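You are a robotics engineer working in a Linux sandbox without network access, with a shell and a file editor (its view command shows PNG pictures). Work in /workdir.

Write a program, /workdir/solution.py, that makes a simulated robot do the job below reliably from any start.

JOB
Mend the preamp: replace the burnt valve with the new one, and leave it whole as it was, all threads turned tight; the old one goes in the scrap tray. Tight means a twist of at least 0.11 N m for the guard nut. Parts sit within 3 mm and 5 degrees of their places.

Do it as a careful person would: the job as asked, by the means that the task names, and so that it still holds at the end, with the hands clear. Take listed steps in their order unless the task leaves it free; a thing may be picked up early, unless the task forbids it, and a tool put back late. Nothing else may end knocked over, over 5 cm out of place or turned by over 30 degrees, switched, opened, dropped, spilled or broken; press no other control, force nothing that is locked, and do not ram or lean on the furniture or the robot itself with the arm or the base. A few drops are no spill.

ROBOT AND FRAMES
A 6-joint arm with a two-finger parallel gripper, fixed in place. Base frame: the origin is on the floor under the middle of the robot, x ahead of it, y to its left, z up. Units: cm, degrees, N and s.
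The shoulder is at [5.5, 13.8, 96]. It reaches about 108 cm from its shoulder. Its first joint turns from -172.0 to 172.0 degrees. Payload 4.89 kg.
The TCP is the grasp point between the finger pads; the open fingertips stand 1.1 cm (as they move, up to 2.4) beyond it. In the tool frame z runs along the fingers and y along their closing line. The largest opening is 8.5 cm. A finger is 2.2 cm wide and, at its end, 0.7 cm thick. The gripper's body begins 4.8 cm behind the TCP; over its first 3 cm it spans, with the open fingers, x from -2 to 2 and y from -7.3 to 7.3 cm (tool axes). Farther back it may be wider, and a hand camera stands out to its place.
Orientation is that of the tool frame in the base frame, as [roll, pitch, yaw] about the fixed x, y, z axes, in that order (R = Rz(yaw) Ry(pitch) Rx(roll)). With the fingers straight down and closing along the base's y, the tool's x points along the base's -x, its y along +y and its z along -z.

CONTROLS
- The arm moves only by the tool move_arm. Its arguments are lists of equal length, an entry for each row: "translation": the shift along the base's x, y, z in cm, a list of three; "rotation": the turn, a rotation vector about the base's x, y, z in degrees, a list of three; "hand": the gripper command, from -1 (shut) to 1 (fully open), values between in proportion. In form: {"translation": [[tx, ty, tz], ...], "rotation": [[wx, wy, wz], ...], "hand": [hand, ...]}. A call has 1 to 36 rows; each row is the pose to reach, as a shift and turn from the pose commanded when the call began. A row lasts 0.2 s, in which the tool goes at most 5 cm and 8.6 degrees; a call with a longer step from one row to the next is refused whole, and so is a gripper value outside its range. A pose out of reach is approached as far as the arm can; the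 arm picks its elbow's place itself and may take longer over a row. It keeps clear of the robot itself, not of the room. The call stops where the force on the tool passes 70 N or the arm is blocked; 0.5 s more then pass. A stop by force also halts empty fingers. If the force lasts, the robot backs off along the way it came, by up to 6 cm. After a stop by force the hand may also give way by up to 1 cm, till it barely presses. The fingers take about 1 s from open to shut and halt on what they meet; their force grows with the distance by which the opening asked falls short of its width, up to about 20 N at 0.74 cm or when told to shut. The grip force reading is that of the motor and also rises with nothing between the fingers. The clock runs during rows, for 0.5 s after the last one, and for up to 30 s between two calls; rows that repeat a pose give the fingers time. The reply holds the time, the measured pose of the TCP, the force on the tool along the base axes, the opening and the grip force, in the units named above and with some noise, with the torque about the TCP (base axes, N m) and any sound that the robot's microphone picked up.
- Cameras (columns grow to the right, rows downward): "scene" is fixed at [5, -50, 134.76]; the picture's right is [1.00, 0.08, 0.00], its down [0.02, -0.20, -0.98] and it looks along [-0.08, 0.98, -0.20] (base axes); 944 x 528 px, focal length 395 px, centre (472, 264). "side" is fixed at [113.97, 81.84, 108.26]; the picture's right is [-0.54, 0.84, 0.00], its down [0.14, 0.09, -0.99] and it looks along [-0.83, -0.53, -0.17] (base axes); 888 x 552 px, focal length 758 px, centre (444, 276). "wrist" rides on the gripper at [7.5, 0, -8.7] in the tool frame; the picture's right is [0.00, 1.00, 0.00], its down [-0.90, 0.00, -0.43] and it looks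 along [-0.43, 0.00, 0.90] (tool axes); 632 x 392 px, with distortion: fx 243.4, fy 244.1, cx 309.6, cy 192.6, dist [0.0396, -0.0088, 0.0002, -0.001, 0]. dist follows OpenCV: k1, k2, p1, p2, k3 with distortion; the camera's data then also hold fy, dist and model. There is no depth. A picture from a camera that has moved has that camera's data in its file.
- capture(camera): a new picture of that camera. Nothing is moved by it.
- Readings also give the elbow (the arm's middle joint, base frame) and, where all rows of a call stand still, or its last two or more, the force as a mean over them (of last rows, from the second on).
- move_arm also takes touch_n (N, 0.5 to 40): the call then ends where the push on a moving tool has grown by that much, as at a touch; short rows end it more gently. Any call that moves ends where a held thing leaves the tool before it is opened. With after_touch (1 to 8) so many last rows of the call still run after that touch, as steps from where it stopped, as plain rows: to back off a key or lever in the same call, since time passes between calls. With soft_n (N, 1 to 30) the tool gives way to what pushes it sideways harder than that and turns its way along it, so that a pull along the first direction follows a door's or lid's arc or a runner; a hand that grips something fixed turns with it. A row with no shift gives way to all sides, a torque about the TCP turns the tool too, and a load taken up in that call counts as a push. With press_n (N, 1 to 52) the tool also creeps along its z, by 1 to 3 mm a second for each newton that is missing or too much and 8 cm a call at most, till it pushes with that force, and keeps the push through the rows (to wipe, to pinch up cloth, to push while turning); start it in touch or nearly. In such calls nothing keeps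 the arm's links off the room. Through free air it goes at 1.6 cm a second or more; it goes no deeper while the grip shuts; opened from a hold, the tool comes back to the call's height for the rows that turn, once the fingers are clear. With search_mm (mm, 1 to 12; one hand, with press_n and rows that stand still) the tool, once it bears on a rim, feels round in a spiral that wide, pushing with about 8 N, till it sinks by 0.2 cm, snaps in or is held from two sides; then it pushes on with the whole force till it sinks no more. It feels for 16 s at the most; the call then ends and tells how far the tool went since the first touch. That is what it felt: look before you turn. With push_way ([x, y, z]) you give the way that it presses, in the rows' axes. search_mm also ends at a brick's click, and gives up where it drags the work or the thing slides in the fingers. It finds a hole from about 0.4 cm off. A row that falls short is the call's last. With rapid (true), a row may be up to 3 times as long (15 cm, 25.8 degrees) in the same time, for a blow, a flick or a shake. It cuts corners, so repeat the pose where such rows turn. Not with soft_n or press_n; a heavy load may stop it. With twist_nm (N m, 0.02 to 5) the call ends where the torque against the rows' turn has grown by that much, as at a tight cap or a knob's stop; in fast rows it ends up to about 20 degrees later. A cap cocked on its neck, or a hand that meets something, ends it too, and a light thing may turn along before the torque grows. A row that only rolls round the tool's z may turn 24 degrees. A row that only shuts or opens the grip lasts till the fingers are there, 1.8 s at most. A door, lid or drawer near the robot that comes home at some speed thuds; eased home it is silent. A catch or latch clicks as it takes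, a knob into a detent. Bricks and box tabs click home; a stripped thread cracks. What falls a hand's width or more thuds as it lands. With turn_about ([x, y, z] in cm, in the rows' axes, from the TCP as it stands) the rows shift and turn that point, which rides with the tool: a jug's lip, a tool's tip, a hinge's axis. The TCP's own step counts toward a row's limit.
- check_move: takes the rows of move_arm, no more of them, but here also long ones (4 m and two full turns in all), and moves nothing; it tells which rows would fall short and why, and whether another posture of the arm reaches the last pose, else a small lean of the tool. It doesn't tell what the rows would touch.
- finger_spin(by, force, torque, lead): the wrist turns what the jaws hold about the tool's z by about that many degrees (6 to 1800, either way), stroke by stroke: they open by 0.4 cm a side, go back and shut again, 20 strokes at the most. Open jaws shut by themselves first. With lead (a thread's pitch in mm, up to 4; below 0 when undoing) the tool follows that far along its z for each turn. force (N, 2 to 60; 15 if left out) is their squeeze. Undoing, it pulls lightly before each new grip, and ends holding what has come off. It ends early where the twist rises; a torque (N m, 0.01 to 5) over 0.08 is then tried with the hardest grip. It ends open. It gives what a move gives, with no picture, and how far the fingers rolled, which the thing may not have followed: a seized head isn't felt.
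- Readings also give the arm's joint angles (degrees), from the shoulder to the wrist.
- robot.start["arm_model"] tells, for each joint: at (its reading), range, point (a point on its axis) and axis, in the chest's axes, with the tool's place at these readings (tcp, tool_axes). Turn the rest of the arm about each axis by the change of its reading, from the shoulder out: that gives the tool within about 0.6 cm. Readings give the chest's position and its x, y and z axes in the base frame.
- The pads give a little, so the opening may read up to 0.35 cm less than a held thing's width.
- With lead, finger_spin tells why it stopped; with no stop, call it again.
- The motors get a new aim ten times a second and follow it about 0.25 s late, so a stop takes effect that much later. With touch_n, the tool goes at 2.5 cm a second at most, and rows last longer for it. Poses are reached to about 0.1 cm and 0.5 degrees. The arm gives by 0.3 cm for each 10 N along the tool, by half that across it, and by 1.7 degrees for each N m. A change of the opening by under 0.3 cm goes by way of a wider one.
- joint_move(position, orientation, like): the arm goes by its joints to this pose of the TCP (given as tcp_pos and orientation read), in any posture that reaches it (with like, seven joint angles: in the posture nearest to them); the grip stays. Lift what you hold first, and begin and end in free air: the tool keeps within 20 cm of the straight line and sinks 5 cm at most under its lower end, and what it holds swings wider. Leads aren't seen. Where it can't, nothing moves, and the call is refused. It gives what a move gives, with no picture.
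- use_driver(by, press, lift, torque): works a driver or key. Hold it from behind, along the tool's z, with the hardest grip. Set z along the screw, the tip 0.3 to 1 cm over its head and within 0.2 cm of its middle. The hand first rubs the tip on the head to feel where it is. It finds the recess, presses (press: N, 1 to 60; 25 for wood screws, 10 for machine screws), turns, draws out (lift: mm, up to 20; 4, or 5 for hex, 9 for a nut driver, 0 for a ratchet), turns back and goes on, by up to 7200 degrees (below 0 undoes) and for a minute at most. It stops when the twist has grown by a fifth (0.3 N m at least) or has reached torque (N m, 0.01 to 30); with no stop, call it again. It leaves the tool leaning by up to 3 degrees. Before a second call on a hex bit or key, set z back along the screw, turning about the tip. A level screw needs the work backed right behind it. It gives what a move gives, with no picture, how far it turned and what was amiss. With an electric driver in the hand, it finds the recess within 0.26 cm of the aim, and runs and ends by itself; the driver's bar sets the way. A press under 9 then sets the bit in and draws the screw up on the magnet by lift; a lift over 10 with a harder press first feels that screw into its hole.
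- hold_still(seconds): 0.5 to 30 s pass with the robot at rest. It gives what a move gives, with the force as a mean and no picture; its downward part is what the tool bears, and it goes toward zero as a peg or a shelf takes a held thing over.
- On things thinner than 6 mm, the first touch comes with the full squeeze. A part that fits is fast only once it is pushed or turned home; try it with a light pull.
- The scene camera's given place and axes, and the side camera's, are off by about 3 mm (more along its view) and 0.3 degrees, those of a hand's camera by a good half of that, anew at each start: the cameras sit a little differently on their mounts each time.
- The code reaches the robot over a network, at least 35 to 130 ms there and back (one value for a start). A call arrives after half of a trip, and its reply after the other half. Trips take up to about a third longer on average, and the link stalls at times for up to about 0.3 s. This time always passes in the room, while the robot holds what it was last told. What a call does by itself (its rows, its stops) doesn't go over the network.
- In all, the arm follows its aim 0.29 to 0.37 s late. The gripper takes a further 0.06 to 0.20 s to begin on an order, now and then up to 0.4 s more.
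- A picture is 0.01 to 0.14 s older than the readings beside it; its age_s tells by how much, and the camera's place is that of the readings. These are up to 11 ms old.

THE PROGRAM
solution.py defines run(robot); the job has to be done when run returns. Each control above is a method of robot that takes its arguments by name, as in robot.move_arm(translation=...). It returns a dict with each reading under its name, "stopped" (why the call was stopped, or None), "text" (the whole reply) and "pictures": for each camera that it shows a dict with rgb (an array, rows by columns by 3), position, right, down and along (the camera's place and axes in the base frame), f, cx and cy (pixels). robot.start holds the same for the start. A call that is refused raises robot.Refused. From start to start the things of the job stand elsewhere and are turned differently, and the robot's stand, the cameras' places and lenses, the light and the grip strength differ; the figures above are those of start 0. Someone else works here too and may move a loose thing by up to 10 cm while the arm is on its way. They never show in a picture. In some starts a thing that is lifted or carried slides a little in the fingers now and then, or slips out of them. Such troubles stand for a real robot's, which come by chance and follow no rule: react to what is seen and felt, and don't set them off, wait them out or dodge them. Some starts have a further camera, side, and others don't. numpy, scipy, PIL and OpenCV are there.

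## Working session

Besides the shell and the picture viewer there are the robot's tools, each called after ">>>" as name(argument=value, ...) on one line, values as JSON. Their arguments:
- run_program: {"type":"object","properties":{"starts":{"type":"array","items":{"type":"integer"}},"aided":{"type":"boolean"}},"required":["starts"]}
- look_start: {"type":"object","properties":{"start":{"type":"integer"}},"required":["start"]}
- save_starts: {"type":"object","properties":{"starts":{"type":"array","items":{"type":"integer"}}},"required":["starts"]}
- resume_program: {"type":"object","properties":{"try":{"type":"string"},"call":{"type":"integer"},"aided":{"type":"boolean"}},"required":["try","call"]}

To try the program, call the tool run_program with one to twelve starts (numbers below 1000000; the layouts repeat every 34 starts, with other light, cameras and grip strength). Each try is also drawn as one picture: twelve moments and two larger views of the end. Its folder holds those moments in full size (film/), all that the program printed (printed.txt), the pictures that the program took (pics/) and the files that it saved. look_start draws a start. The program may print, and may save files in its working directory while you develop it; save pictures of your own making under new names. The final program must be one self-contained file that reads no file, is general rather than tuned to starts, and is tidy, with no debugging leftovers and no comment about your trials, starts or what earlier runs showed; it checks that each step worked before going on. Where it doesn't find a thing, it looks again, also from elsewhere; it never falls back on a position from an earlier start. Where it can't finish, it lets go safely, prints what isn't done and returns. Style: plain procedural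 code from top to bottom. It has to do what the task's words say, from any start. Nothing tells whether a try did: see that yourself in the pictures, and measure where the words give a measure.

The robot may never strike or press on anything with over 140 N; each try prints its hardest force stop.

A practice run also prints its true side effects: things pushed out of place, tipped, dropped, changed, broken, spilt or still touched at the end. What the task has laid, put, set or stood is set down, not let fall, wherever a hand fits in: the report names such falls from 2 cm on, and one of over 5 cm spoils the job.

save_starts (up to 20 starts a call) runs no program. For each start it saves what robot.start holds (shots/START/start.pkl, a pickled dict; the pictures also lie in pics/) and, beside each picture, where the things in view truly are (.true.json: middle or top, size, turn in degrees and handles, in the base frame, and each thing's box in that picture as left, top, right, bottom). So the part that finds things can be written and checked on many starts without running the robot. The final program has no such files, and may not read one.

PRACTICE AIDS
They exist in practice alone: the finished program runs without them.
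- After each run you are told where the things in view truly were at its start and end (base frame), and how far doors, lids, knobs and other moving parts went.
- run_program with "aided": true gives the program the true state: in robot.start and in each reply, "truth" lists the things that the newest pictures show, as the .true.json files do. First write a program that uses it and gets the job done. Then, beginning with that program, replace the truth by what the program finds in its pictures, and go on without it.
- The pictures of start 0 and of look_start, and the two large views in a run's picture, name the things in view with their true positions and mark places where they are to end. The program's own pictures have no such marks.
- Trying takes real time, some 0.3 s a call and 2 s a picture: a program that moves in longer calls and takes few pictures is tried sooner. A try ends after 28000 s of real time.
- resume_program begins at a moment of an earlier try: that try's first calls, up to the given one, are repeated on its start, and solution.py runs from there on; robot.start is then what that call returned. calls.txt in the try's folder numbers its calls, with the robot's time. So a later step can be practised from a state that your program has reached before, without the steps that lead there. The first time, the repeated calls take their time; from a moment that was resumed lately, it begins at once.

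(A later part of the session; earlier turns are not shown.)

>>> run_program(starts=[0,1,3,5,6,8,9,12,15,17], aided=true)

```text
start 0: the program ran to its end; ended at 132 s after 118 calls; force stops 0; side effects: none; picture: runs/021_start0/film.png
truly, at the start (base frame, cm): valve preamp middle [60.1, 46.7, 81.6], turned -79.0 degrees; valve shield middle [61.2, 43.4, 82.8], turned -79.0 degrees; valve guard middle [61.2, 43.4, 83.2], turned -79.0 degrees; new valve middle [71.9, 39.1, 79.2], turned -59.0 degrees; guard nut middle [60.5, 46.9, 87.1], turned -79.0 degrees; guard nut middle [61.9, 39.8, 87.1], turned -79.0 degrees; scrap top [42.7, 60.4, 76.4], turned -56.0 degrees; valve holder middle [73.8, 40.3, 76.6], turned -59.0 degrees
truly, at the end (base frame, cm): valve preamp middle [60.1, 46.7, 81.6], turned -79.0 degrees; valve shield middle [61.2, 43.4, 82.8], turned -79.0 degrees; valve guard middle [61.2, 43.4, 83.2], turned -79.0 degrees; new valve middle [72.0, 39.2, 79.2], turned -57.0 degrees; guard nut middle [60.5, 46.9, 87.1], turned -79.0 degrees; guard nut middle [61.9, 39.8, 87.1], turned -79.0 degrees; scrap top [42.7, 60.4, 76.4], turned -56.0 degrees; valve holder middle [73.9, 40.3, 76.6], turned -59.0 degrees; tool drawer middle [66.8, 43.5, 62.3], slid to 0.0 (shut 0.0, open 32.0); open pedal shell middle [84.5, 69.7, 77.8], turned -69.0 degrees; pedal circuit board middle [96.5, 61.2, 77.0], turned -41.0 degrees; pliers middle [63.5, 74.2, 76.8], turned -17.0 degrees; scrap tray middle [42.7, 60.4, 77.1], turned -56.0 degrees; block battery middle [110.3, 57.3, 78.4], turned -10.0 degrees
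truly, parts that move: tool drawer slides from 0 (shut) to 320 (open) mm: 0 at the start, 0 to 0 on the way, 0 at the end
   in after 0
   in after 0
   in after 0
DONE 131.6

start 1: the program ran to its end; ended at 135 s after 126 calls; force stops 0; side effects: none; picture: runs/021_start1/film.png
truly, at the start (base frame, cm): valve preamp middle [70.9, 53.5, 81.6], turned -63.0 degrees; valve shield middle [72.9, 50.6, 82.8], turned -63.0 degrees; valve guard middle [72.9, 50.6, 83.2], turned -63.0 degrees; new valve middle [76.8, 33.9, 79.2], turned -48.0 degrees; guard nut middle [71.3, 53.8, 87.1], turned -63.0 degrees; guard nut middle [74.5, 47.4, 87.1], turned -63.0 degrees; scrap top [51.5, 51.1, 76.4], turned -52.0 degrees
truly, at the end (base frame, cm): valve preamp middle [70.9, 53.5, 81.6], turned -63.0 degrees; valve shield middle [72.9, 50.6, 82.8], turned -63.0 degrees; valve guard middle [72.9, 50.6, 83.2], turned -63.0 degrees; new valve middle [76.8, 33.8, 79.2], turned -44.0 degrees; guard nut middle [71.3, 53.8, 87.1], turned -63.0 degrees; guard nut middle [74.5, 47.4, 87.1], turned -63.0 degrees; scrap top [51.5, 51.1, 76.4], turned -52.0 degrees; valve holder middle [78.4, 35.3, 76.6], turned -48.0 degrees; tool drawer middle [73.9, 43.5, 62.3], slid to 0.0 (shut 0.0, open 32.0); scrap tray middle [51.5, 51.1, 77.1], turned -52.0 degrees; pedal circuit board middle [103.6, 61.2, 77.0], turned -41.0 degrees; open pedal shell middle [91.5, 69.7, 77.8], turned -69.0 degrees; pliers middle [70.5, 74.2, 76.8], turned -17.0 degrees
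truly, parts that move: tool drawer slides from 0 (shut) to 320 (open) mm: 0 at the start, 0 to 0 on the way, 0 at the end; heat knob turns from 0 (shut) to 270 (open) degrees: 0 at the start, 0 to 0 on the way, 0 at the end
   in after 0
   in after 0
   in after 0
DONE 135.1

start 3: the program ran to its end; ended at 152 s after 138 calls; force stops 0; side effects: none; picture: runs/021_start3/film.png
truly, at the start (base frame, cm): valve preamp middle [71.2, 39.1, 81.6], turned -33.0 degrees; valve shield middle [74.4, 37.6, 82.8], turned -33.0 degrees; valve guard middle [74.4, 37.6, 83.2], turned -33.0 degrees; new valve middle [76.8, 22.8, 79.2], turned -32.0 degrees; guard nut middle [71.4, 39.5, 87.1], turned -33.0 degrees; guard nut middle [77.4, 35.6, 87.1], turned -33.0 degrees; scrap top [57.2, 52.2, 76.4], turned -48.0 degrees; scrap tray middle [57.2, 52.2, 77.1], turned -48.0 degrees
truly, at the end (base frame, cm): valve preamp middle [71.2, 39.1, 81.6], turned -33.0 degrees; valve shield middle [74.4, 37.6, 82.8], turned -33.0 degrees; valve guard middle [74.4, 37.6, 83.2], turned -33.0 degrees; new valve middle [76.9, 22.7, 79.2], turned -23.0 degrees; guard nut middle [71.4, 39.5, 87.1], turned -33.0 degrees; guard nut middle [77.4, 35.6, 87.1], turned -33.0 degrees; scrap top [57.2, 52.2, 76.4], turned -48.0 degrees; valve holder middle [78.0, 24.6, 76.6], turned -31.0 degrees; tool drawer middle [80.9, 36.4, 62.3], slid to 0.0 (shut 0.0, open 32.0); scrap tray middle [57.2, 52.2, 77.1], turned -48.0 degrees
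truly, parts that move: tool drawer slides from 0 (shut) to 320 (open) mm: 0 at the start, 0 to 0 on the way, 0 at the end
   in after 0
   in after 1
   in after 0
DONE 151.8

start 5: the program ran to its end; ended at 145 s after 130 calls; force stops 0; side effects: none; picture: runs/021_start5/film.png
truly, at the start (base frame, cm): valve preamp middle [71.2, 38.9, 81.6], turned -57.0 degrees; valve shield middle [73.4, 36.2, 82.8], turned -57.0 degrees; valve guard middle [73.4, 36.2, 83.2], turned -57.0 degrees; new valve middle [83.1, 25.2, 79.2], turned -13.0 degrees; guard nut middle [71.5, 39.2, 87.1], turned -57.0 degrees; guard nut middle [75.3, 33.1, 87.1], turned -57.0 degrees; scrap top [60.8, 56.5, 76.4], turned -47.0 degrees
truly, at the end (base frame, cm): valve preamp middle [71.2, 38.9, 81.6], turned -57.0 degrees; valve shield middle [73.4, 36.2, 82.8], turned -57.0 degrees; valve guard middle [73.4, 36.2, 83.2], turned -57.0 degrees; new valve middle [83.1, 25.4, 79.2], turned -13.0 degrees; guard nut middle [71.5, 39.2, 87.1], turned -57.0 degrees; guard nut middle [75.3, 33.1, 87.1], turned -57.0 degrees; scrap top [60.8, 56.5, 76.4], turned -47.0 degrees; valve holder middle [83.6, 27.4, 76.6], turned -13.0 degrees; tool drawer middle [80.9, 36.4, 62.3], slid to 0.0 (shut 0.0, open 32.0); scrap tray middle [60.8, 56.5, 77.1], turned -47.0 degrees; pedal circuit board middle [110.7, 54.1, 77.0], turned -41.0 degrees; open pedal shell middle [98.6, 62.6, 77.8], turned -69.0 degrees; pliers middle [77.6, 67.1, 76.8], turned -17.0 degrees
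truly, parts that move: tool drawer slides from 0 (shut) to 320 (open) mm: 0 at the start, 0 to 0 on the way, 0 at the end
   in after 0
   in after 0
   in after 0
DONE 145.2

start 6: the program ran to its end; ended at 149 s after 138 calls; force stops 0; side effects: none; picture: runs/021_start6/film.png
truly, at the start (base frame, cm): valve preamp middle [70.2, 35.0, 81.6], turned -34.0 degrees; valve shield middle [73.3, 33.4, 82.8], turned -34.0 degrees; valve guard middle [73.3, 33.4, 83.2], turned -34.0 degrees; new valve middle [77.0, 22.8, 79.2], turned -68.0 degrees; guard nut middle [70.3, 35.4, 87.1], turned -34.0 degrees; guard nut middle [76.3, 31.4, 87.1], turned -34.0 degrees; scrap top [60.8, 51.0, 76.4], turned -13.0 degrees; valve holder middle [79.0, 23.6, 76.6], turned -68.0 degrees
truly, at the end (base frame, cm): valve preamp middle [70.2, 35.0, 81.6], turned -34.0 degrees; valve shield middle [73.3, 33.4, 82.8], turned -34.0 degrees; valve guard middle [73.3, 33.4, 83.2], turned -34.0 degrees; new valve middle [76.8, 22.8, 79.2], turned -68.0 degrees; guard nut middle [70.3, 35.4, 87.1], turned -34.0 degrees; guard nut middle [76.3, 31.4, 87.1], turned -34.0 degrees; scrap top [60.8, 51.0, 76.4], turned -13.0 degrees; valve holder middle [79.0, 23.6, 76.6], turned -68.0 degrees; tool drawer middle [77.4, 32.9, 62.3], slid to 0.0 (shut 0.0, open 32.0); scrap tray middle [60.8, 51.0, 77.1], turned -13.0 degrees; open pedal shell middle [95.1, 59.1, 77.8], turned -69.0 degrees; pliers middle [74.1, 63.6, 76.8], turned -17.0 degrees; pedal circuit board middle [107.1, 50.6, 77.0], turned -41.0 degrees
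truly, parts that move: tool drawer slides from 0 (shut) to 320 (open) mm: 0 at the start, 0 to 0 on the way, 0 at the end
   in after 0
   in after 0
   in after 0
DONE 149.4

start 8: the program ran to its end; ended at 150 s after 139 calls; force stops 0; side effects: none; picture: runs/021_start8/film.png
truly, at the start (base frame, cm): valve preamp middle [66.6, 43.7, 81.6], turned -95.0 degrees; valve shield middle [66.7, 40.1, 82.8], turned -95.0 degrees; valve guard middle [66.7, 40.1, 83.2], turned -95.0 degrees; new valve middle [83.4, 37.4, 79.2], turned -41.0 degrees; guard nut middle [67.0, 43.7, 87.1], turned -95.0 degrees; guard nut middle [66.4, 36.6, 87.1], turned -95.0 degrees; scrap top [55.8, 60.6, 76.4], turned -49.0 degrees
truly, at the end (base frame, cm): valve preamp middle [66.6, 43.7, 81.6], turned -95.0 degrees; valve shield middle [66.7, 40.1, 82.8], turned -95.0 degrees; valve guard middle [66.7, 40.1, 83.2], turned -95.0 degrees; new valve middle [83.5, 37.5, 79.2], turned -43.0 degrees; guard nut middle [67.0, 43.7, 87.1], turned -95.0 degrees; guard nut middle [66.4, 36.6, 87.1], turned -95.0 degrees; scrap top [55.8, 60.6, 76.4], turned -49.0 degrees; valve holder middle [84.9, 39.0, 76.6], turned -41.0 degrees; tool drawer middle [77.4, 40.0, 62.3], slid to 0.0 (shut 0.0, open 32.0); open pedal shell middle [95.1, 66.2, 77.8], turned -69.0 degrees; pedal circuit board middle [107.1, 57.7, 77.0], turned -41.0 degrees; pliers middle [74.1, 70.7, 76.8], turned -17.0 degrees; scrap tray middle [55.8, 60.6, 77.1], turned -49.0 degrees; block battery middle [120.9, 53.8, 78.4], turned -10.0 degrees; solder reel middle [105.3, 73.6, 77.4], turned -25.0 degrees
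truly, parts that move: tool drawer slides from 0 (shut) to 320 (open) mm: 0 at the start, 0 to 0 on the way, 0 at the end; heat knob turns from 0 (shut) to 270 (open) degrees: 0 at the start, 0 to 0 on the way, 0 at the end
   in after 1
   in after 0
   in after 0
DONE 149.7

start 9: the program ran to its end; ended at 130 s after 123 calls; force stops 0; side effects: none; picture: runs/021_start9/film.png
truly, at the start (base frame, cm): valve preamp middle [59.7, 49.9, 81.6], turned -75.0 degrees; valve shield middle [61.0, 46.6, 82.8], turned -75.0 degrees; valve guard middle [61.0, 46.6, 83.2], turned -75.0 degrees; new valve middle [75.1, 44.7, 79.2], turned -64.0 degrees; guard nut middle [60.1, 50.1, 87.1], turned -75.0 degrees; guard nut middle [61.9, 43.1, 87.1], turned -75.0 degrees; scrap top [50.3, 67.6, 76.4], turned -52.0 degrees
truly, at the end (base frame, cm): valve preamp middle [59.7, 49.9, 81.6], turned -75.0 degrees; valve shield middle [61.0, 46.6, 82.8], turned -75.0 degrees; valve guard middle [61.0, 46.6, 83.2], turned -75.0 degrees; new valve middle [75.0, 44.9, 79.2], turned -64.0 degrees; guard nut middle [60.1, 50.1, 87.1], turned -75.0 degrees; guard nut middle [61.9, 43.1, 87.1], turned -75.0 degrees; scrap top [50.3, 67.6, 76.4], turned -52.0 degrees; valve holder middle [77.0, 45.7, 76.6], turned -66.0 degrees; tool drawer middle [70.3, 47.0, 62.3], slid to 0.0 (shut 0.0, open 32.0); open pedal shell middle [88.0, 73.2, 77.8], turned -69.0 degrees; pedal circuit board middle [100.1, 64.7, 77.0], turned -41.0 degrees; scrap tray middle [50.3, 67.6, 77.1], turned -52.0 degrees; pliers middle [67.0, 77.7, 76.8], turned -17.0 degrees; block battery middle [113.8, 60.8, 78.4], turned -10.0 degrees; heat knob middle [106.4, 76.0,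 82.2], turned to 0.0 degrees (shut 0.0, open 270.0)
truly, parts that move: tool drawer slides from 0 (shut) to 320 (open) mm: 0 at the start, 0 to 0 on the way, 0 at the end; heat knob turns from 0 (shut) to 270 (open) degrees: 0 at the start, 0 to 0 on the way, 0 at the end
   in after 0
   in after 0
   inhand 121.0 above new valve [-0.1   0.02  2.56] 0 w 2.07 39.6 
   in after 0
DONE 129.5

start 12: the program ran to its end; ended at 126 s after 118 calls; force stops 0; side effects: none; picture: runs/021_start12/film.png
truly, at the start (base frame, cm): valve preamp middle [51.2, 49.9, 81.6], turned -50.0 degrees; valve shield middle [53.8, 47.4, 82.8], turned -50.0 degrees; valve guard middle [53.8, 47.4, 83.2], turned -50.0 degrees; new valve middle [68.7, 37.7, 79.2], turned -32.0 degrees; guard nut middle [51.5, 50.2, 87.1], turned -50.0 degrees; guard nut middle [56.1, 44.6, 87.1], turned -50.0 degrees; scrap top [63.5, 55.8, 76.4], turned -54.0 degrees
truly, at the end (base frame, cm): valve preamp middle [51.2, 49.9, 81.6], turned -50.0 degrees; valve shield middle [53.8, 47.4, 82.8], turned -50.0 degrees; valve guard middle [53.8, 47.4, 83.2], turned -50.0 degrees; new valve middle [68.5, 37.8, 79.2], turned -20.0 degrees; guard nut middle [51.5, 50.2, 87.1], turned -50.0 degrees; guard nut middle [56.1, 44.6, 87.1], turned -50.0 degrees; scrap top [63.5, 55.8, 76.4], turned -54.0 degrees; valve holder middle [69.7, 39.6, 76.6], turned -33.0 degrees; scrap tray middle [63.5, 55.8, 77.1], turned -54.0 degrees; tool drawer middle [66.8, 43.5, 62.3], slid to 0.0 (shut 0.0, open 32.0); open pedal shell middle [84.5, 69.7, 77.8], turned -69.0 degrees; pliers middle [63.5, 74.2, 76.8], turned -17.0 degrees; pedal circuit board middle [96.5, 61.2, 77.0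], turned -41.0 degrees
truly, parts that move: tool drawer slides from 0 (shut) to 320 (open) mm: 0 at the start, 0 to 0 on the way, 0 at the end
   in after 0
   in after 0
   in after 0
DONE 125.6

start 15: the program ran to its end; ended at 137 s after 129 calls; force stops 0; side effects: none; picture: runs/021_start15/film.png
truly, at the start (base frame, cm): valve preamp middle [76.9, 44.8, 81.6], turned -24.0 degrees; valve shield middle [80.2, 43.8, 82.8], turned -24.0 degrees; valve guard middle [80.2, 43.8, 83.2], turned -24.0 degrees; new valve middle [87.6, 33.9, 79.2], turned -41.0 degrees; guard nut middle [76.9, 45.2, 87.1], turned -24.0 degrees; guard nut middle [83.5, 42.3, 87.1], turned -24.0 degrees; scrap top [60.4, 42.9, 76.4], turned -48.0 degrees; scrap tray middle [60.4, 42.9, 77.1], turned -48.0 degrees
truly, at the end (base frame, cm): valve preamp middle [76.9, 44.8, 81.6], turned -24.0 degrees; valve shield middle [80.2, 43.8, 82.8], turned -24.0 degrees; valve guard middle [80.2, 43.8, 83.2], turned -24.0 degrees; new valve middle [87.7, 33.7, 79.2], turned -41.0 degrees; guard nut middle [76.9, 45.2, 87.1], turned -24.0 degrees; guard nut middle [83.5, 42.3, 87.1], turned -24.0 degrees; scrap top [60.4, 42.9, 76.4], turned -48.0 degrees; valve holder middle [89.0, 35.4, 76.6], turned -40.0 degrees; tool drawer middle [80.9, 36.4, 62.3], slid to 0.0 (shut 0.0, open 32.0); scrap tray middle [60.4, 42.9, 77.1], turned -48.0 degrees; open pedal shell middle [98.6, 62.6, 77.8], turned -69.0 degrees; pedal circuit board middle [110.7, 54.1, 77.0], turned -41.0 degrees; pliers middle [77.6, 67.1, 76.8], turned -17.0 degrees; block battery middle [124.5, 50.2, 78.4], turned -10.0 degrees; rechargeable cell middle [128.7, 41.0, 77.1], turned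 -45.0 degrees; solder reel middle [108.9, 70.0, 77.4], turned -25.0 degrees
truly, parts that move: tool drawer slides from 0 (shut) to 320 (open) mm: 0 at the start, 0 to 0 on the way, 0 at the end; heat knob turns from 0 (shut) to 270 (open) degrees: 0 at the start, 0 to 0 on the way, 0 at the end
   in after 0
   in after 0
   in after 0
DONE 137.3

start 17: the program ran to its end; ended at 145 s after 131 calls; force stops 0; side effects: none; picture: runs/021_start17/film.png
truly, at the start (base frame, cm): valve preamp middle [72.0, 38.8, 81.6], turned -37.0 degrees; valve shield middle [75.0, 37.0, 82.8], turned -37.0 degrees; valve guard middle [75.0, 37.0, 83.2], turned -37.0 degrees; new valve middle [80.9, 22.1, 79.2], turned -54.0 degrees; guard nut middle [72.2, 39.2, 87.1], turned -37.0 degrees; guard nut middle [77.9, 34.8, 87.1], turned -37.0 degrees; scrap top [56.6, 54.7, 76.4], turned -26.0 degrees; scrap tray middle [56.6, 54.7, 77.1], turned -26.0 degrees
truly, at the end (base frame, cm): valve preamp middle [72.0, 38.8, 81.6], turned -37.0 degrees; valve shield middle [75.0, 37.0, 82.8], turned -37.0 degrees; valve guard middle [75.0, 37.0, 83.2], turned -37.0 degrees; new valve middle [80.9, 22.2, 79.2], turned -56.0 degrees; guard nut middle [72.2, 39.2, 87.1], turned -37.0 degrees; guard nut middle [77.9, 34.8, 87.1], turned -37.0 degrees; scrap top [56.6, 54.7, 76.4], turned -26.0 degrees; valve holder middle [82.7, 23.4, 76.6], turned -54.0 degrees; tool drawer middle [77.4, 32.9, 62.3], slid to 0.0 (shut 0.0, open 32.0); pedal circuit board middle [107.1, 50.6, 77.0], turned -41.0 degrees; open pedal shell middle [95.1, 59.0, 77.8], turned -69.0 degrees; scrap tray middle [56.6, 54.7, 77.1], turned -26.0 degrees; pliers middle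 [74.1, 63.6, 76.8], turned -17.0 degrees
truly, parts that move: tool drawer slides from 0 (shut) to 320 (open) mm: 0 at the start, 0 to 0 on the way, 0 at the end
   in after 0
   in after 0
   in after 0
DONE 145.2
```

```bash
cd /workdir; ls; ls dev runs shots | head -100; cat dev/base.py; cat dev/aided1.py
```

```text
dev
mont.py
pics
runs
shots
solution.py
start0
tab.py
v.py
v2.py
dev:
aided1.py
aided2.py
base.py
e1.py
e10.py
e11.py
e12.py
e13.py
e14.py
e15.py
e2.py
e3.py
e4.py
e5.py
e6.py
e7.py
e8.py
e9.py

runs:
002_start1
003_start0
004_start0
005_start0
006_start0
007_start0
008_start0
009_start0
010_start0
011_start0
012_start0
013_start0
014_start0
015_start0
016_start0
017_start0
018_start11
018_start13
018_start16
018_start2
018_start4
018_start7
019_start1
019_start2
019_start3
020_start1
020_start2
020_start3
021_start0
021_start1
021_start12
021_start15
021_start17
021_start3
021_start5
021_start6
021_start8
021_start9

shots:
0
1
10
11
12
13
14
15
16
17
18
19
2
3
4
5
6
7
8
9
import numpy as np, cv2, pickle
from scipy.spatial.transform import Rotation as Rot

S = {}
def Rdown(yaw, lean=0.0):
    return Rot.from_euler('z', yaw, degrees=True).as_matrix() @ np.diag([-1., 1, -1]) @ Rot.from_euler('y', lean, degrees=True).as_matrix()
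def Rof(r): return Rot.from_euler('xyz', r['orientation'], degrees=True).as_matrix()
def init(robot):
    S.update(robot=robot, r=robot.start, p=np.array(robot.start['tcp_pos'], float), R=Rof(robot.start), hand=1.0, n=0)
def show(tag, r):
    print('##', tag, r['text'].replace('\n', ' | '))
def sync(r):
    S['r'] = r; S['p'] = np.array(r['tcp_pos'], float); S['R'] = Rof(r)
def go(p=None, R=None, hand=None, step=4.0, ang=8.0, extra=0, tag='go', **kw):
    p = S['p'] if p is None else np.array(p, float)
    R = S['R'] if R is None else R
    hand = S['hand'] if hand is None else hand
    d = p - S['p']; w = Rot.from_matrix(R @ S['R'].T).as_rotvec(degrees=True)
    n = int(max(1, np.ceil(np.linalg.norm(d) / step), np.ceil(np.linalg.norm(w) / ang)))
    if n + extra > 36:
        go(S['p'] + d / 2, Rot.from_rotvec(w / 2, degrees=True).as_matrix() @ S['R'], hand, step, ang, 0, tag, **kw)
        return go(p, R, hand, step, ang, extra, tag, **kw)
    f = [min(1, (i + 1) / n) for i in range(n + extra)]
    r = S['robot'].move_arm(translation=[(d * a).tolist() for a in f], rotation=[(w * a).tolist() for a in f], hand=[float(hand)] * len(f), **kw)
    S['hand'] = hand; S['r'] = r
    if r['stopped'] or np.linalg.norm(p-r['tcp_pos'])>.6: sync(r)
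    else: S['p'] = p; S['R'] = R
    show(tag, r)
    return r
def snap(name, cam='wrist'):
    r = S['robot'].capture(camera=cam)
    pic = r['pictures'][cam]
    pickle.dump(dict(pic=pic, truth=r.get('truth'), r={k: v for k, v in S['r'].items() if k != 'pictures'}), open(f'{name}.pkl', 'wb'))
    return r
def things(r, name): return [t for t in r['truth'] if t['name'] == name] 
def hand_for(w): return float(np.clip(w / 8.5 * 2 - 1, -1, 1))
def show(tag, r):
    t=r['text']
    keep=[l for l in t.split('\n') if not l.startswith(('chest','elbow','joint'))]
    print('##', tag, ' | '.join(keep))
def spin(**kw):
    r = S['robot'].finger_spin(**kw); sync(r); show('spin '+str(kw), r); 
    print('   keys', {k:v for k,v in r.items() if k not in ('text','truth','pictures','tcp_pos','orientation','force','torque','elbow','joint angles','chest position','chest axes')})
    S['hand']=hand_for(r['opening']); return r
def tr(r,*names):
    for t in r['truth']:
        if not names or t['name'] in names: print('     T',t['name'],t.get('centre'),t.get('yaw'),t.get('tilt'),t.get('size'),t.get('foot_top_z'))
def show(tag, r):
    t=r['text']
    keep=[l for l in t.split('\n') if not l.startswith(('chest','elbow','joint'))]
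    s=' | '.join(keep).replace('the force on the tool changed by as much as was asked; the commanded pose now lies on the row\'s line, as far along as the tool got','TOUCH').replace('orientation','o').replace('tcp_pos','p').replace('grasp_force','g').replace('opening','w')
    if tag!='go' or r['stopped'] or 'sound' in t: print('#', tag, s)
def spin(**kw):
    r = S['robot'].finger_spin(**kw); sync(r); show('spin '+str(list(kw.values())), r)
    S['hand']=hand_for(r['opening']) if r['grasp_force']<5 else -1; return r
def hold(s=0.5):
    r=S['robot'].hold_still(seconds=s); show('hold',r); return r
def settle(p,R=None,tol=0.03,n=4):
    R=S['R'] if R is None else R
    p=np.array(p,float)
    r=go(p,R,extra=2)
    for k in range(n):
        e=p-np.array(r['tcp_pos']); w=Rot.from_matrix(R@Rof(r).T).as_rotvec(degrees=True)
        print('   settle',e.round(2),w.round(2))
        if np.linalg.norm(e)<tol and np.linalg.norm(w)<.25: break
        r=go(S['p']+e,Rot.from_rotvec(w,degrees=True).as_matrix()@S['R'],extra=2)
    return r
def settle(p,R=None,tol=0.04,n=6):
    R=S['R'] if R is None else R
    p=np.array(p,float)
    r=go(p,R,extra=2)
    for k in range(n):
        e=p-np.array(r['tcp_pos']); w=Rot.from_matrix(R@Rof(r).T).as_rotvec(degrees=True)
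        if np.linalg.norm(e[:2])<tol and abs(e[2])<.15 and np.linalg.norm(w)<.45: break
        r=go(S['p']+.7*e,Rot.from_rotvec(.5*w,degrees=True).as_matrix()@S['R'],extra=1)
    print('   settle',k,e.round(2),w.round(2))
    return r
def show(tag, r):
    if tag=='go' and not r['stopped'] and 'heard' not in r: return
    ex={k:v for k,v in r.items() if k not in ('text','truth','pictures','tcp_pos','orientation','force','torque','elbow','joint angles','chest position','chest axes','t','stopped','mean force','opening','grasp_force') and not k.startswith(('joints','stopped'))}
    st=(r['stopped'] or '').replace('the force on the tool changed by as much as was asked; the commanded pose now lies on the row\'s line, as far along as the tool got','TOUCH')
    print('#',tag,r['t'],r['tcp_pos'],r['orientation'],'F',r.get('mean force',r['force']),'T',r['torque'],'w',r['opening'],r['grasp_force'],st,ex or '')
_snap=snap
def snap(name,cam='wrist'):
    r=_snap(name,cam)
    if 'heard' in r: print('capture heard',r['heard'])
    return r
K={}
def see(tag):
    S['n']+=1
    q=snap(f"{S['n']:03d}_{tag}")
    for t in q['truth']:
        if t['name']!='guard nut' and 'centre' in t:
            if t['name'] in K and t['name'] not in S.get('held','') and np.linalg.norm(np.subtract(t['centre'],K[t['name']]['centre']))>.6: print('MOVED',tag,t['name'],K[t['name']]['centre'],t['centre'],t.get('yaw'),t.get('tilt'))
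            K[t['name']]=t
    K['nuts']=things(q,'guard nut')
    return q
def cen(name,near=None):
    if name=='guard nut': return min(K['nuts'],key=lambda t:np.linalg.norm(np.subtract(t['centre'],near)))
    return K[name]
def settle(p,R=None,tol=0.04,n=8):
    R=S['R'] if R is None else R
    p=np.array(p,float)
    r=go(p,R,extra=2)
    for k in range(n):
        e=p-np.array(r['tcp_pos']); w=Rot.from_matrix(R@Rof(r).T).as_rotvec(degrees=True)
        if np.linalg.norm(e[:2])<tol and abs(e[2])<.12 and np.linalg.norm(w)<.5: break
        r=go(S['p']+.7*e,Rot.from_rotvec(.5*w,degrees=True).as_matrix()@S['R'],extra=1)
    return r
def travel(xy,z,psi,hand=None,zt=92):
    zt=max(zt,z)
    if S['p'][2]<zt: go([*S['p'][:2],zt],step=2.5)
    cur=np.degrees(np.arctan2(-S['R'][1,0],-S['R'][0,0])); cur=(cur-30+180)%360+30-180
    if abs(psi-cur)>150: go(R=Rdown((psi+cur)/2))
    go([xy[0],xy[1],zt],Rdown(psi),hand=hand); go([xy[0],xy[1],z],extra=1)
def inhand(name,tag):
    see(tag); r=robot_.hold_still(seconds=.5); t=cen(name,r['tcp_pos'])
    d=Rof(r).T@(np.array(t['centre'])-r['tcp_pos'])
    print('   inhand',tag,name,d.round(2),t['tilt'],'w',r['opening'],r['grasp_force'],r.get('heard',''))
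    if r['opening']<.5: print('LOST',name,t); raise SystemExit
    return np.array(t['centre'])-r['tcp_pos']
def take(name,near,psi,dz,w):
    S['held']=''
    travel(near,near[2]+dz+8,psi,hand_for(w+2)); see('pre_'+name.split()[-1]); c=np.array(cen(name,near)['centre'])
    if name=='valve guard': psi+=((K[name]['yaw']-psi+90)%180-90)
    travel(c,c[2]+dz+4,psi,zt=0); see('pre2_'+name.split()[-1]); c=np.array(cen(name,near)['centre'])
    settle(c+[0,0,dz]); go(hand=-1,extra=2); S['held']=name; inhand(name,'grip')
def put(name,xy,zc,psi,zt,w):
    go([*S['p'][:2],zt],step=1); inhand(name,'lifted'); travel(xy,zt,psi,zt=zt); d=inhand(name,'carried')
    go([*xy,zc-d[2]+1]); go(S['p']+[0,0,-2],step=.2,touch_n=2); inhand(name,'down'); go(hand=hand_for(w+1.5),extra=1); go(S['p']+[0,0,7]); see('left_'+name.split()[-1]); S['held']=''
def insert(name,xy,zrim,zseat,psi,zt):
    go([*S['p'][:2],zt],step=1); inhand(name,'lifted'); travel(xy,zt,psi,zt=zt); d=inhand(name,'carried')
    go([xy[0]-d[0],xy[1]-d[1],zrim-d[2]+1],step=.5,touch_n=2); d=inhand(name,'above')
    rng=np.random.default_rng(0)
    for k in range(14):
        o=rng.normal(size=2)*min(k,5)*.012
        settle([xy[0]-d[0]+o[0],xy[1]-d[1]+o[1],zrim-d[2]+.15],Rdown(psi))
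        r=go([*S['p'][:2],zseat-d[2]-.3],step=.1,touch_n=2.5)
        if r['tcp_pos'][2]+d[2]<zseat+.15: print('   in after',k); return
        go(S['p']+[0,0,.25])
    print('NOT IN'); raise SystemExit
_show=show
def show(tag,r):
    if 'heard' in r or tag.startswith('spin') or (r['stopped'] and 'as much as was asked' not in r['stopped']): _show(tag,r)
def run(robot):
    global robot_; robot_=robot
    try: job(robot)
    except SystemExit:
        see('end'); go(S['p']+[0,0,8],hand=1); see('end2')
def job(robot):
    init(robot)
    go([S['p'][0],S['p'][1],112]); go([62,42,112],Rdown(40),extra=2); see('s0'); go([72,44,110],Rdown(40),extra=2); see('s1')
    th=K['valve guard']['yaw']; psi=th+180 if th<-40 else th
    for p in ([74,56,104],[85,50,100],[66,64,100]):
        if 'pliers' not in K: go(p,extra=1); see('s2')
    D=np.array(K['pliers']['centre'][:2])+[3.3,-30.7]; e=np.array([.707,-.707]); n=np.array([.707,.707])
    occ=[np.array(K[k]['centre'][:2]) for k in('valve preamp','valve guard','valve holder','scrap tray')]
    spots=[]
    for s in np.arange(-5,40,1.):
        for d in (-3,5):
            p=D+s*e+d*n
            if all(np.linalg.norm(p-o)>15 for o in occ) and all(np.linalg.norm(p-o)>8 for o in spots) and np.linalg.norm(p-[6,0])<90: spots.append(p)
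    nuts=[np.array(t['centre']) for t in K['nuts']]
    for i,c in enumerate(nuts):
        travel(c,93,psi,hand_for(3)); see('nut'); c=np.array(cen('guard nut',c)['centre'])
        settle(c+[0,0,2.0])
        for k in range(5):
            r=spin(by=-1800,force=15,lead=-0.8)
            if r['stopped']: break
        S['held']='guard nut'; go(S['p']+[0,0,1]); go(R=Rdown(psi)) if 0 else None
        put('guard nut',spots[i],76.6,psi,92,1.7)
    take('valve guard',K['valve guard']['centre'],psi,3.3,4.8); put('valve guard',spots[3],79.3,psi,95.5,4.8)
    take('valve shield',K['valve shield']['centre'],psi,3.0,2.9); put('valve shield',spots[2],78.9,psi,95,2.9)
    take('burnt valve',[*K['valve preamp']['centre'][:2]+3.5*np.array([np.cos(np.radians(th)),np.sin(np.radians(th))]),82.7],psi,2.3,2.1); sock=np.array(K['burnt valve']['centre'][:2])
    put('burnt valve',K['scrap tray']['centre'][:2],79,40,94,2.1)
    travel(sock,91,psi,hand=1); see('socket'); travel(sock,91,th+90); see('socket2')
    take('new valve',K['new valve']['centre'],K['new valve']['yaw']+(psi-th),2.3,2.1)
    insert('new valve',sock,83.3,82.75,psi,94)
    go(S['p']+[0,0,-.3],step=.1,extra=2); go(hand=hand_for(4),extra=1); go(S['p']+[0,0,6]); see('valve_in')
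    take('valve shield',K['valve shield']['centre'],psi,3.0,2.9)
    go([*S['p'][:2],95],step=2); travel(sock,95,psi,zt=95); d=inhand('valve shield','over'); settle([*(sock-d[:2]),91.7]); go(S['p']+[0,0,-3],step=.3,touch_n=2)
    insert('valve shield',sock,83.6,82.8,psi,88); go(hand=hand_for(4.4),extra=1); go(S['p']+[0,0,6]); see('shield_in')
    take('valve guard',K['valve guard']['centre'],psi,3.3,4.8); psi2=psi
    go([*S['p'][:2],95.5],step=2); travel(sock,95.5,psi,zt=95.5); d=inhand('valve guard','over'); settle([*(sock-d[:2]),94.5]); go(S['p']+[0,0,-5],step=.3,touch_n=2)
    insert('valve guard',sock,84.25,83.2,psi,89); go(hand=hand_for(6.5),extra=1); go(S['p']+[0,0,6]); see('guard_in')
    for i,c in enumerate(nuts):
        take('guard nut',[*spots[i],76.6],psi,2.0,1.7)
        insert('guard nut',c[:2],87.9,87.6,psi,92)
        for k in range(5):
            r=spin(by=900,force=15,lead=0.8,torque=0.14)
            if r['stopped']: break
        go(S['p']+[0,0,4]); see('nut_in')
    print('DONE')
```

```bash
cd /workdir; cat v.py v2.py mont.py; cat dev/aided2.py; ls shots/0 shots/0/pics; cat shots/0/pics/*wrist.true.json | head -150
```

```text
import sys,pickle,cv2,numpy as np
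from mont import mont
# v.py run cols scale crop(x0,y0,x1,y1|-) names
run=sys.argv[1];cols=int(sys.argv[2]);sc=float(sys.argv[3]);crop=sys.argv[4]
ims=[]
import os
G=float(os.environ.get('G',1))
for n in sys.argv[5:]:
    d=pickle.load(open(f'{run}/{n}.pkl','rb'))
    im=d['pic']['rgb'][:,:,::-1].copy()
    im=(255*(im/255.)**G).astype(np.uint8)
    if crop!='-':
        x0,y0,x1,y1=map(int,crop.split(','));im=im[y0:y1,x0:x1].copy()
    im=cv2.resize(im,None,fx=sc,fy=sc,interpolation=cv2.INTER_CUBIC)
    cv2.putText(im,n,(5,20),0,.7,(0,255,255),2)
    ims.append(im)
cv2.imwrite('pics/v.png',mont(ims,cols))
import sys,pickle,cv2,numpy as np,os,glob
from mont import mont
cols=int(sys.argv[1]);sc=float(sys.argv[2]);crop=sys.argv[3]
ims=[];G=float(os.environ.get('G',1))
for f in sys.argv[4:]:
    d=pickle.load(open(f,'rb'))
    im=d['pic']['rgb'][:,:,::-1].copy()
    im=(255*(im/255.)**G).astype(np.uint8)
    if crop!='-':
        x0,y0,x1,y1=map(int,crop.split(','));im=im[y0:y1,x0:x1].copy()
    im=cv2.resize(im,None,fx=sc,fy=sc,interpolation=cv2.INTER_CUBIC)
    cv2.putText(im,f.replace('runs/','').replace('.pkl','').replace('start',''),(5,16),0,.55,(0,255,255),1)
    ims.append(im)
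cv2.imwrite('pics/v.png',mont(ims,cols))
import sys,pickle,numpy as np,cv2
def mont(imgs,cols,scale=1.0):
    imgs=[cv2.resize(i,None,fx=scale,fy=scale,interpolation=cv2.INTER_AREA if scale<1 else cv2.INTER_CUBIC) for i in imgs]
    h=max(i.shape[0] for i in imgs);w=max(i.shape[1] for i in imgs)
    rows=(len(imgs)+cols-1)//cols
    out=np.zeros((rows*h,cols*w,3),np.uint8)
    for k,i in enumerate(imgs):
        out[k//cols*h:k//cols*h+i.shape[0],k%cols*w:k%cols*w+i.shape[1]]=i
    return out
if __name__=='__main__':
    cam=sys.argv[1]
    ims=[]
    for s in range(int(sys.argv[2]),int(sys.argv[3])):
        st=pickle.load(open(f'shots/{s}/start.pkl','rb'))
        im=st['pictures'][cam]['rgb'][:,:,::-1].copy()
        cv2.putText(im,str(s),(10,30),0,1,(0,255,255),2)
        ims.append(im)
    cv2.imwrite('pics/m.png',mont(ims,int(sys.argv[4]),float(sys.argv[5])))
K={}
def see(tag):
    S['n']+=1
    q=snap(f"{S['n']:03d}_{tag}")
    for t in q['truth']:
        if t['name']!='guard nut' and 'centre' in t:
            if t['name'] in K and 'cell' not in t['name'] and t['name'] not in S.get('held','') and np.linalg.norm(np.subtract(t['centre'],K[t['name']]['centre']))>.6: print('MOVED',tag,t['name'],K[t['name']]['centre'],t['centre'],t.get('yaw'),t.get('tilt'))
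            K[t['name']]=t
    K['nuts']=things(q,'guard nut')
    return q
def cen(name,near=None):
    if name=='guard nut': return min(K['nuts'],key=lambda t:np.linalg.norm(np.subtract(t['centre'],near)))
    return K[name]
def settle(p,R=None,tol=0.04,n=8):
    R=S['R'] if R is None else R
    p=np.array(p,float)
    r=go(p,R,extra=2)
    for k in range(n):
        e=p-np.array(r['tcp_pos']); w=Rot.from_matrix(R@Rof(r).T).as_rotvec(degrees=True)
        if np.linalg.norm(e[:2])<tol and abs(e[2])<.12 and np.linalg.norm(w)<.5: break
        r=go(S['p']+.7*e,Rot.from_rotvec(.5*w,degrees=True).as_matrix()@S['R'],extra=1)
    return r
def travel(xy,z,psi,hand=None,zt=92):
    zt=max(zt,z)
    if S['p'][2]<zt: go([*S['p'][:2],zt],step=2.5)
    cur=np.degrees(np.arctan2(-S['R'][1,0],-S['R'][0,0])); cur=(cur-30+180)%360+30-180
    if abs(psi-cur)>150: go(R=Rdown((psi+cur)/2))
    go([xy[0],xy[1],zt],Rdown(psi),hand=hand); go([xy[0],xy[1],z],extra=1)
def inhand(name,tag):
    see(tag); r=robot_.hold_still(seconds=.5); t=cen(name,r['tcp_pos'])
    d=Rof(r).T@(np.array(t['centre'])-r['tcp_pos'])
    if tag=='grip': S['d0']=d
    if np.linalg.norm(d-S['d0'])>.2 or t['tilt']>1: print('   inhand',r['t'],tag,name,d.round(2),t['tilt'],'w',r['opening'],r['grasp_force'],r.get('heard',''))
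    if r['opening']<.5: print('LOST',name,t); raise SystemExit
    return np.array(t['centre'])-r['tcp_pos']
def take(name,near,psi,dz,w):
    S['held']=''
    travel(near,near[2]+dz+8,psi,hand_for(w+2)); see('pre_'+name.split()[-1]); c=np.array(cen(name,near)['centre'])
    if name=='valve guard': psi+=((K[name]['yaw']-psi+90)%180-90)
    travel(c,c[2]+dz+4,psi,zt=0); see('pre2_'+name.split()[-1]); c=np.array(cen(name,near)['centre'])
    settle(c+[0,0,dz]); go(hand=-1,extra=2); S['held']=name; inhand(name,'grip')
def put(name,xy,zc,psi,zt,w):
    go([*S['p'][:2],zt],step=1); inhand(name,'lifted'); travel(xy,zt,psi,zt=zt); d=inhand(name,'carried')
    go([*xy,zc-d[2]+1]); go(S['p']+[0,0,-2],step=.2,touch_n=2); inhand(name,'down'); go(hand=hand_for(w+1.5),extra=1); go(S['p']+[0,0,7]); see('left_'+name.split()[-1]); S['held']=''
def insert(name,xy,zrim,zseat,psi,zt):
    go([*S['p'][:2],zt],step=1); inhand(name,'lifted'); travel(xy,zt,psi,zt=zt); d=inhand(name,'carried')
    go([xy[0]-d[0],xy[1]-d[1],zrim-d[2]+1],step=.5,touch_n=2); d=inhand(name,'above')
    rng=np.random.default_rng(0)
    for k in range(14):
        o=rng.normal(size=2)*min(k,5)*.012
        settle([xy[0]-d[0]+o[0],xy[1]-d[1]+o[1],zrim-d[2]+.15],Rdown(psi))
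        r=go([*S['p'][:2],zseat-d[2]-.3],step=.1,touch_n=2.5)
        if r['tcp_pos'][2]+d[2]<zseat+.15: print('   in after',k); return
        go(S['p']+[0,0,.25])
    print('NOT IN'); raise SystemExit
_show=show
def show(tag,r):
    if 'heard' in r or tag.startswith('spin') or (r['stopped'] and 'as much as was asked' not in r['stopped']): _show(tag,r)
def run(robot):
    global robot_; robot_=robot
    try: job(robot)
    except SystemExit:
        see('end'); go(S['p']+[0,0,8],hand=1); see('end2')

def job(robot):
    init(robot)
    go([S['p'][0],S['p'][1],112]); go([62,42,112],Rdown(40),extra=2); see('s0')
    if 'new valve' not in K: go([70,36,108],Rdown(40),extra=2); see('s1')
    for rep in range(3):
        v=K['new valve']; g=np.array(K['valve guard']['centre'])
        a=np.degrees(np.arctan2(*(np.array(v['centre'])-g)[1::-1])); psi=(a+180+120)%360-120
        if psi>180: psi-=180
        take('new valve',v['centre'],psi,2.3,2.1); c=np.array(K['new valve']['centre'])
        go(S['p']+[0,0,3],step=1); inhand('new valve','up3')
        go([*S['p'][:2],94],step=2); inhand('new valve','up')
        go([*g[:2],94]); inhand('new valve','there')
        insert('new valve',c[:2],79.8,79.2,psi,94)
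        go(hand=hand_for(4),extra=1); go(S['p']+[0,0,8]); see('valve_in')
    print('DONE',S['r']['t'])
shots/0:
pics
start.pkl

shots/0/pics:
000_scene.json
000_scene.png
000_scene.true.json
000_side.json
000_side.png
000_side.true.json
000_wrist.json
000_wrist.png
000_wrist.true.json
{"time_s": 0.0, "things": [{"name": "valve preamp", "centre": [60.1, 46.7, 81.6], "size": [17.0, 8.8, 11.3], "yaw": -79.0, "tilt": 0, "foot_top_z": [76.0, 87.3], "box": [449, 117, 618, 194]}, {"name": "valve shield", "centre": [61.2, 43.4, 82.8], "size": [2.9, 2.9, 5.8], "yaw": -79.0, "tilt": 0, "foot_top_z": [79.9, 85.7]}, {"name": "valve guard", "centre": [61.2, 43.4, 83.2], "size": [9.2, 4.8, 6.6], "yaw": -79.0, "tilt": 0, "foot_top_z": [79.9, 86.5], "box": [464, 142, 581, 205]}, {"name": "new valve", "centre": [71.9, 39.1, 79.2], "size": [2.1, 2.1, 5.2], "yaw": -59.0, "tilt": 0, "foot_top_z": [76.6, 81.8], "box": [437, 213, 461, 234]}, {"name": "guard nut", "centre": [60.5, 46.9, 87.1], "size": [1.7, 1.7, 1.2], "yaw": -79.0, "tilt": 0, "foot_top_z": [86.5, 87.7], "box": [560, 170, 584, 186]}, {"name": "guard nut", "centre": [61.9, 39.8, 87.1], "size": [1.7, 1.7, 1.2], "yaw": -79.0, "tilt": 0, "foot_top_z": [86.5, 87.7], "box": [497, 181, 518, 197]}, {"name": "scrap", "top": [42.7, 60.4, 76.4], "size": [8.9, 6.9], "yaw": -56.0}, {"name": "valve holder", "centre": [73.8, 40.3, 76.6], "size": [3.6, 8.0, 1.2], "yaw": -59.0, "tilt": 0, "foot_top_z": [76.0, 77.2], "box": [427, 202, 464, 245]}]}
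```

```bash
cd /workdir; ls runs/021_start1 runs/018_start2 runs/020_start1; G=0.8 python3 v2.py 3 0.8 - runs/021_start{0,1,3,5,6,8,9,12,15,17}/001_s0.pkl runs/018_start{2,4}/s0.pkl
```

```text
runs/018_start2:
calls.txt
film
film.png
k0.pkl
k1.pkl
k2.pkl
k3.pkl
k4.pkl
k5.pkl
pics
printed.txt
s0.pkl
s1.pkl
s2.pkl
solution.py
v0.pkl
v1.pkl

runs/020_start1:
001_s0.pkl
002_s1.pkl
003_nut.pkl
004_lifted.pkl
005_carried.pkl
006_down.pkl
007_left_nut.pkl
008_nut.pkl
calls.txt
film
film.png
pics
printed.txt
solution.py

runs/021_start1:
001_s0.pkl
002_pre_valve.pkl
003_pre2_valve.pkl
004_grip.pkl
005_up3.pkl
006_up.pkl
007_there.pkl
008_lifted.pkl
009_carried.pkl
010_above.pkl
011_valve_in.pkl
012_pre_valve.pkl
013_pre2_valve.pkl
014_grip.pkl
015_up3.pkl
016_up.pkl
017_there.pkl
018_lifted.pkl
019_carried.pkl
020_above.pkl
021_valve_in.pkl
022_pre_valve.pkl
023_pre2_valve.pkl
024_grip.pkl
025_up3.pkl
026_up.pkl
027_there.pkl
028_lifted.pkl
029_carried.pkl
030_above.pkl
031_valve_in.pkl
calls.txt
film
film.png
pics
printed.txt
solution.py
```

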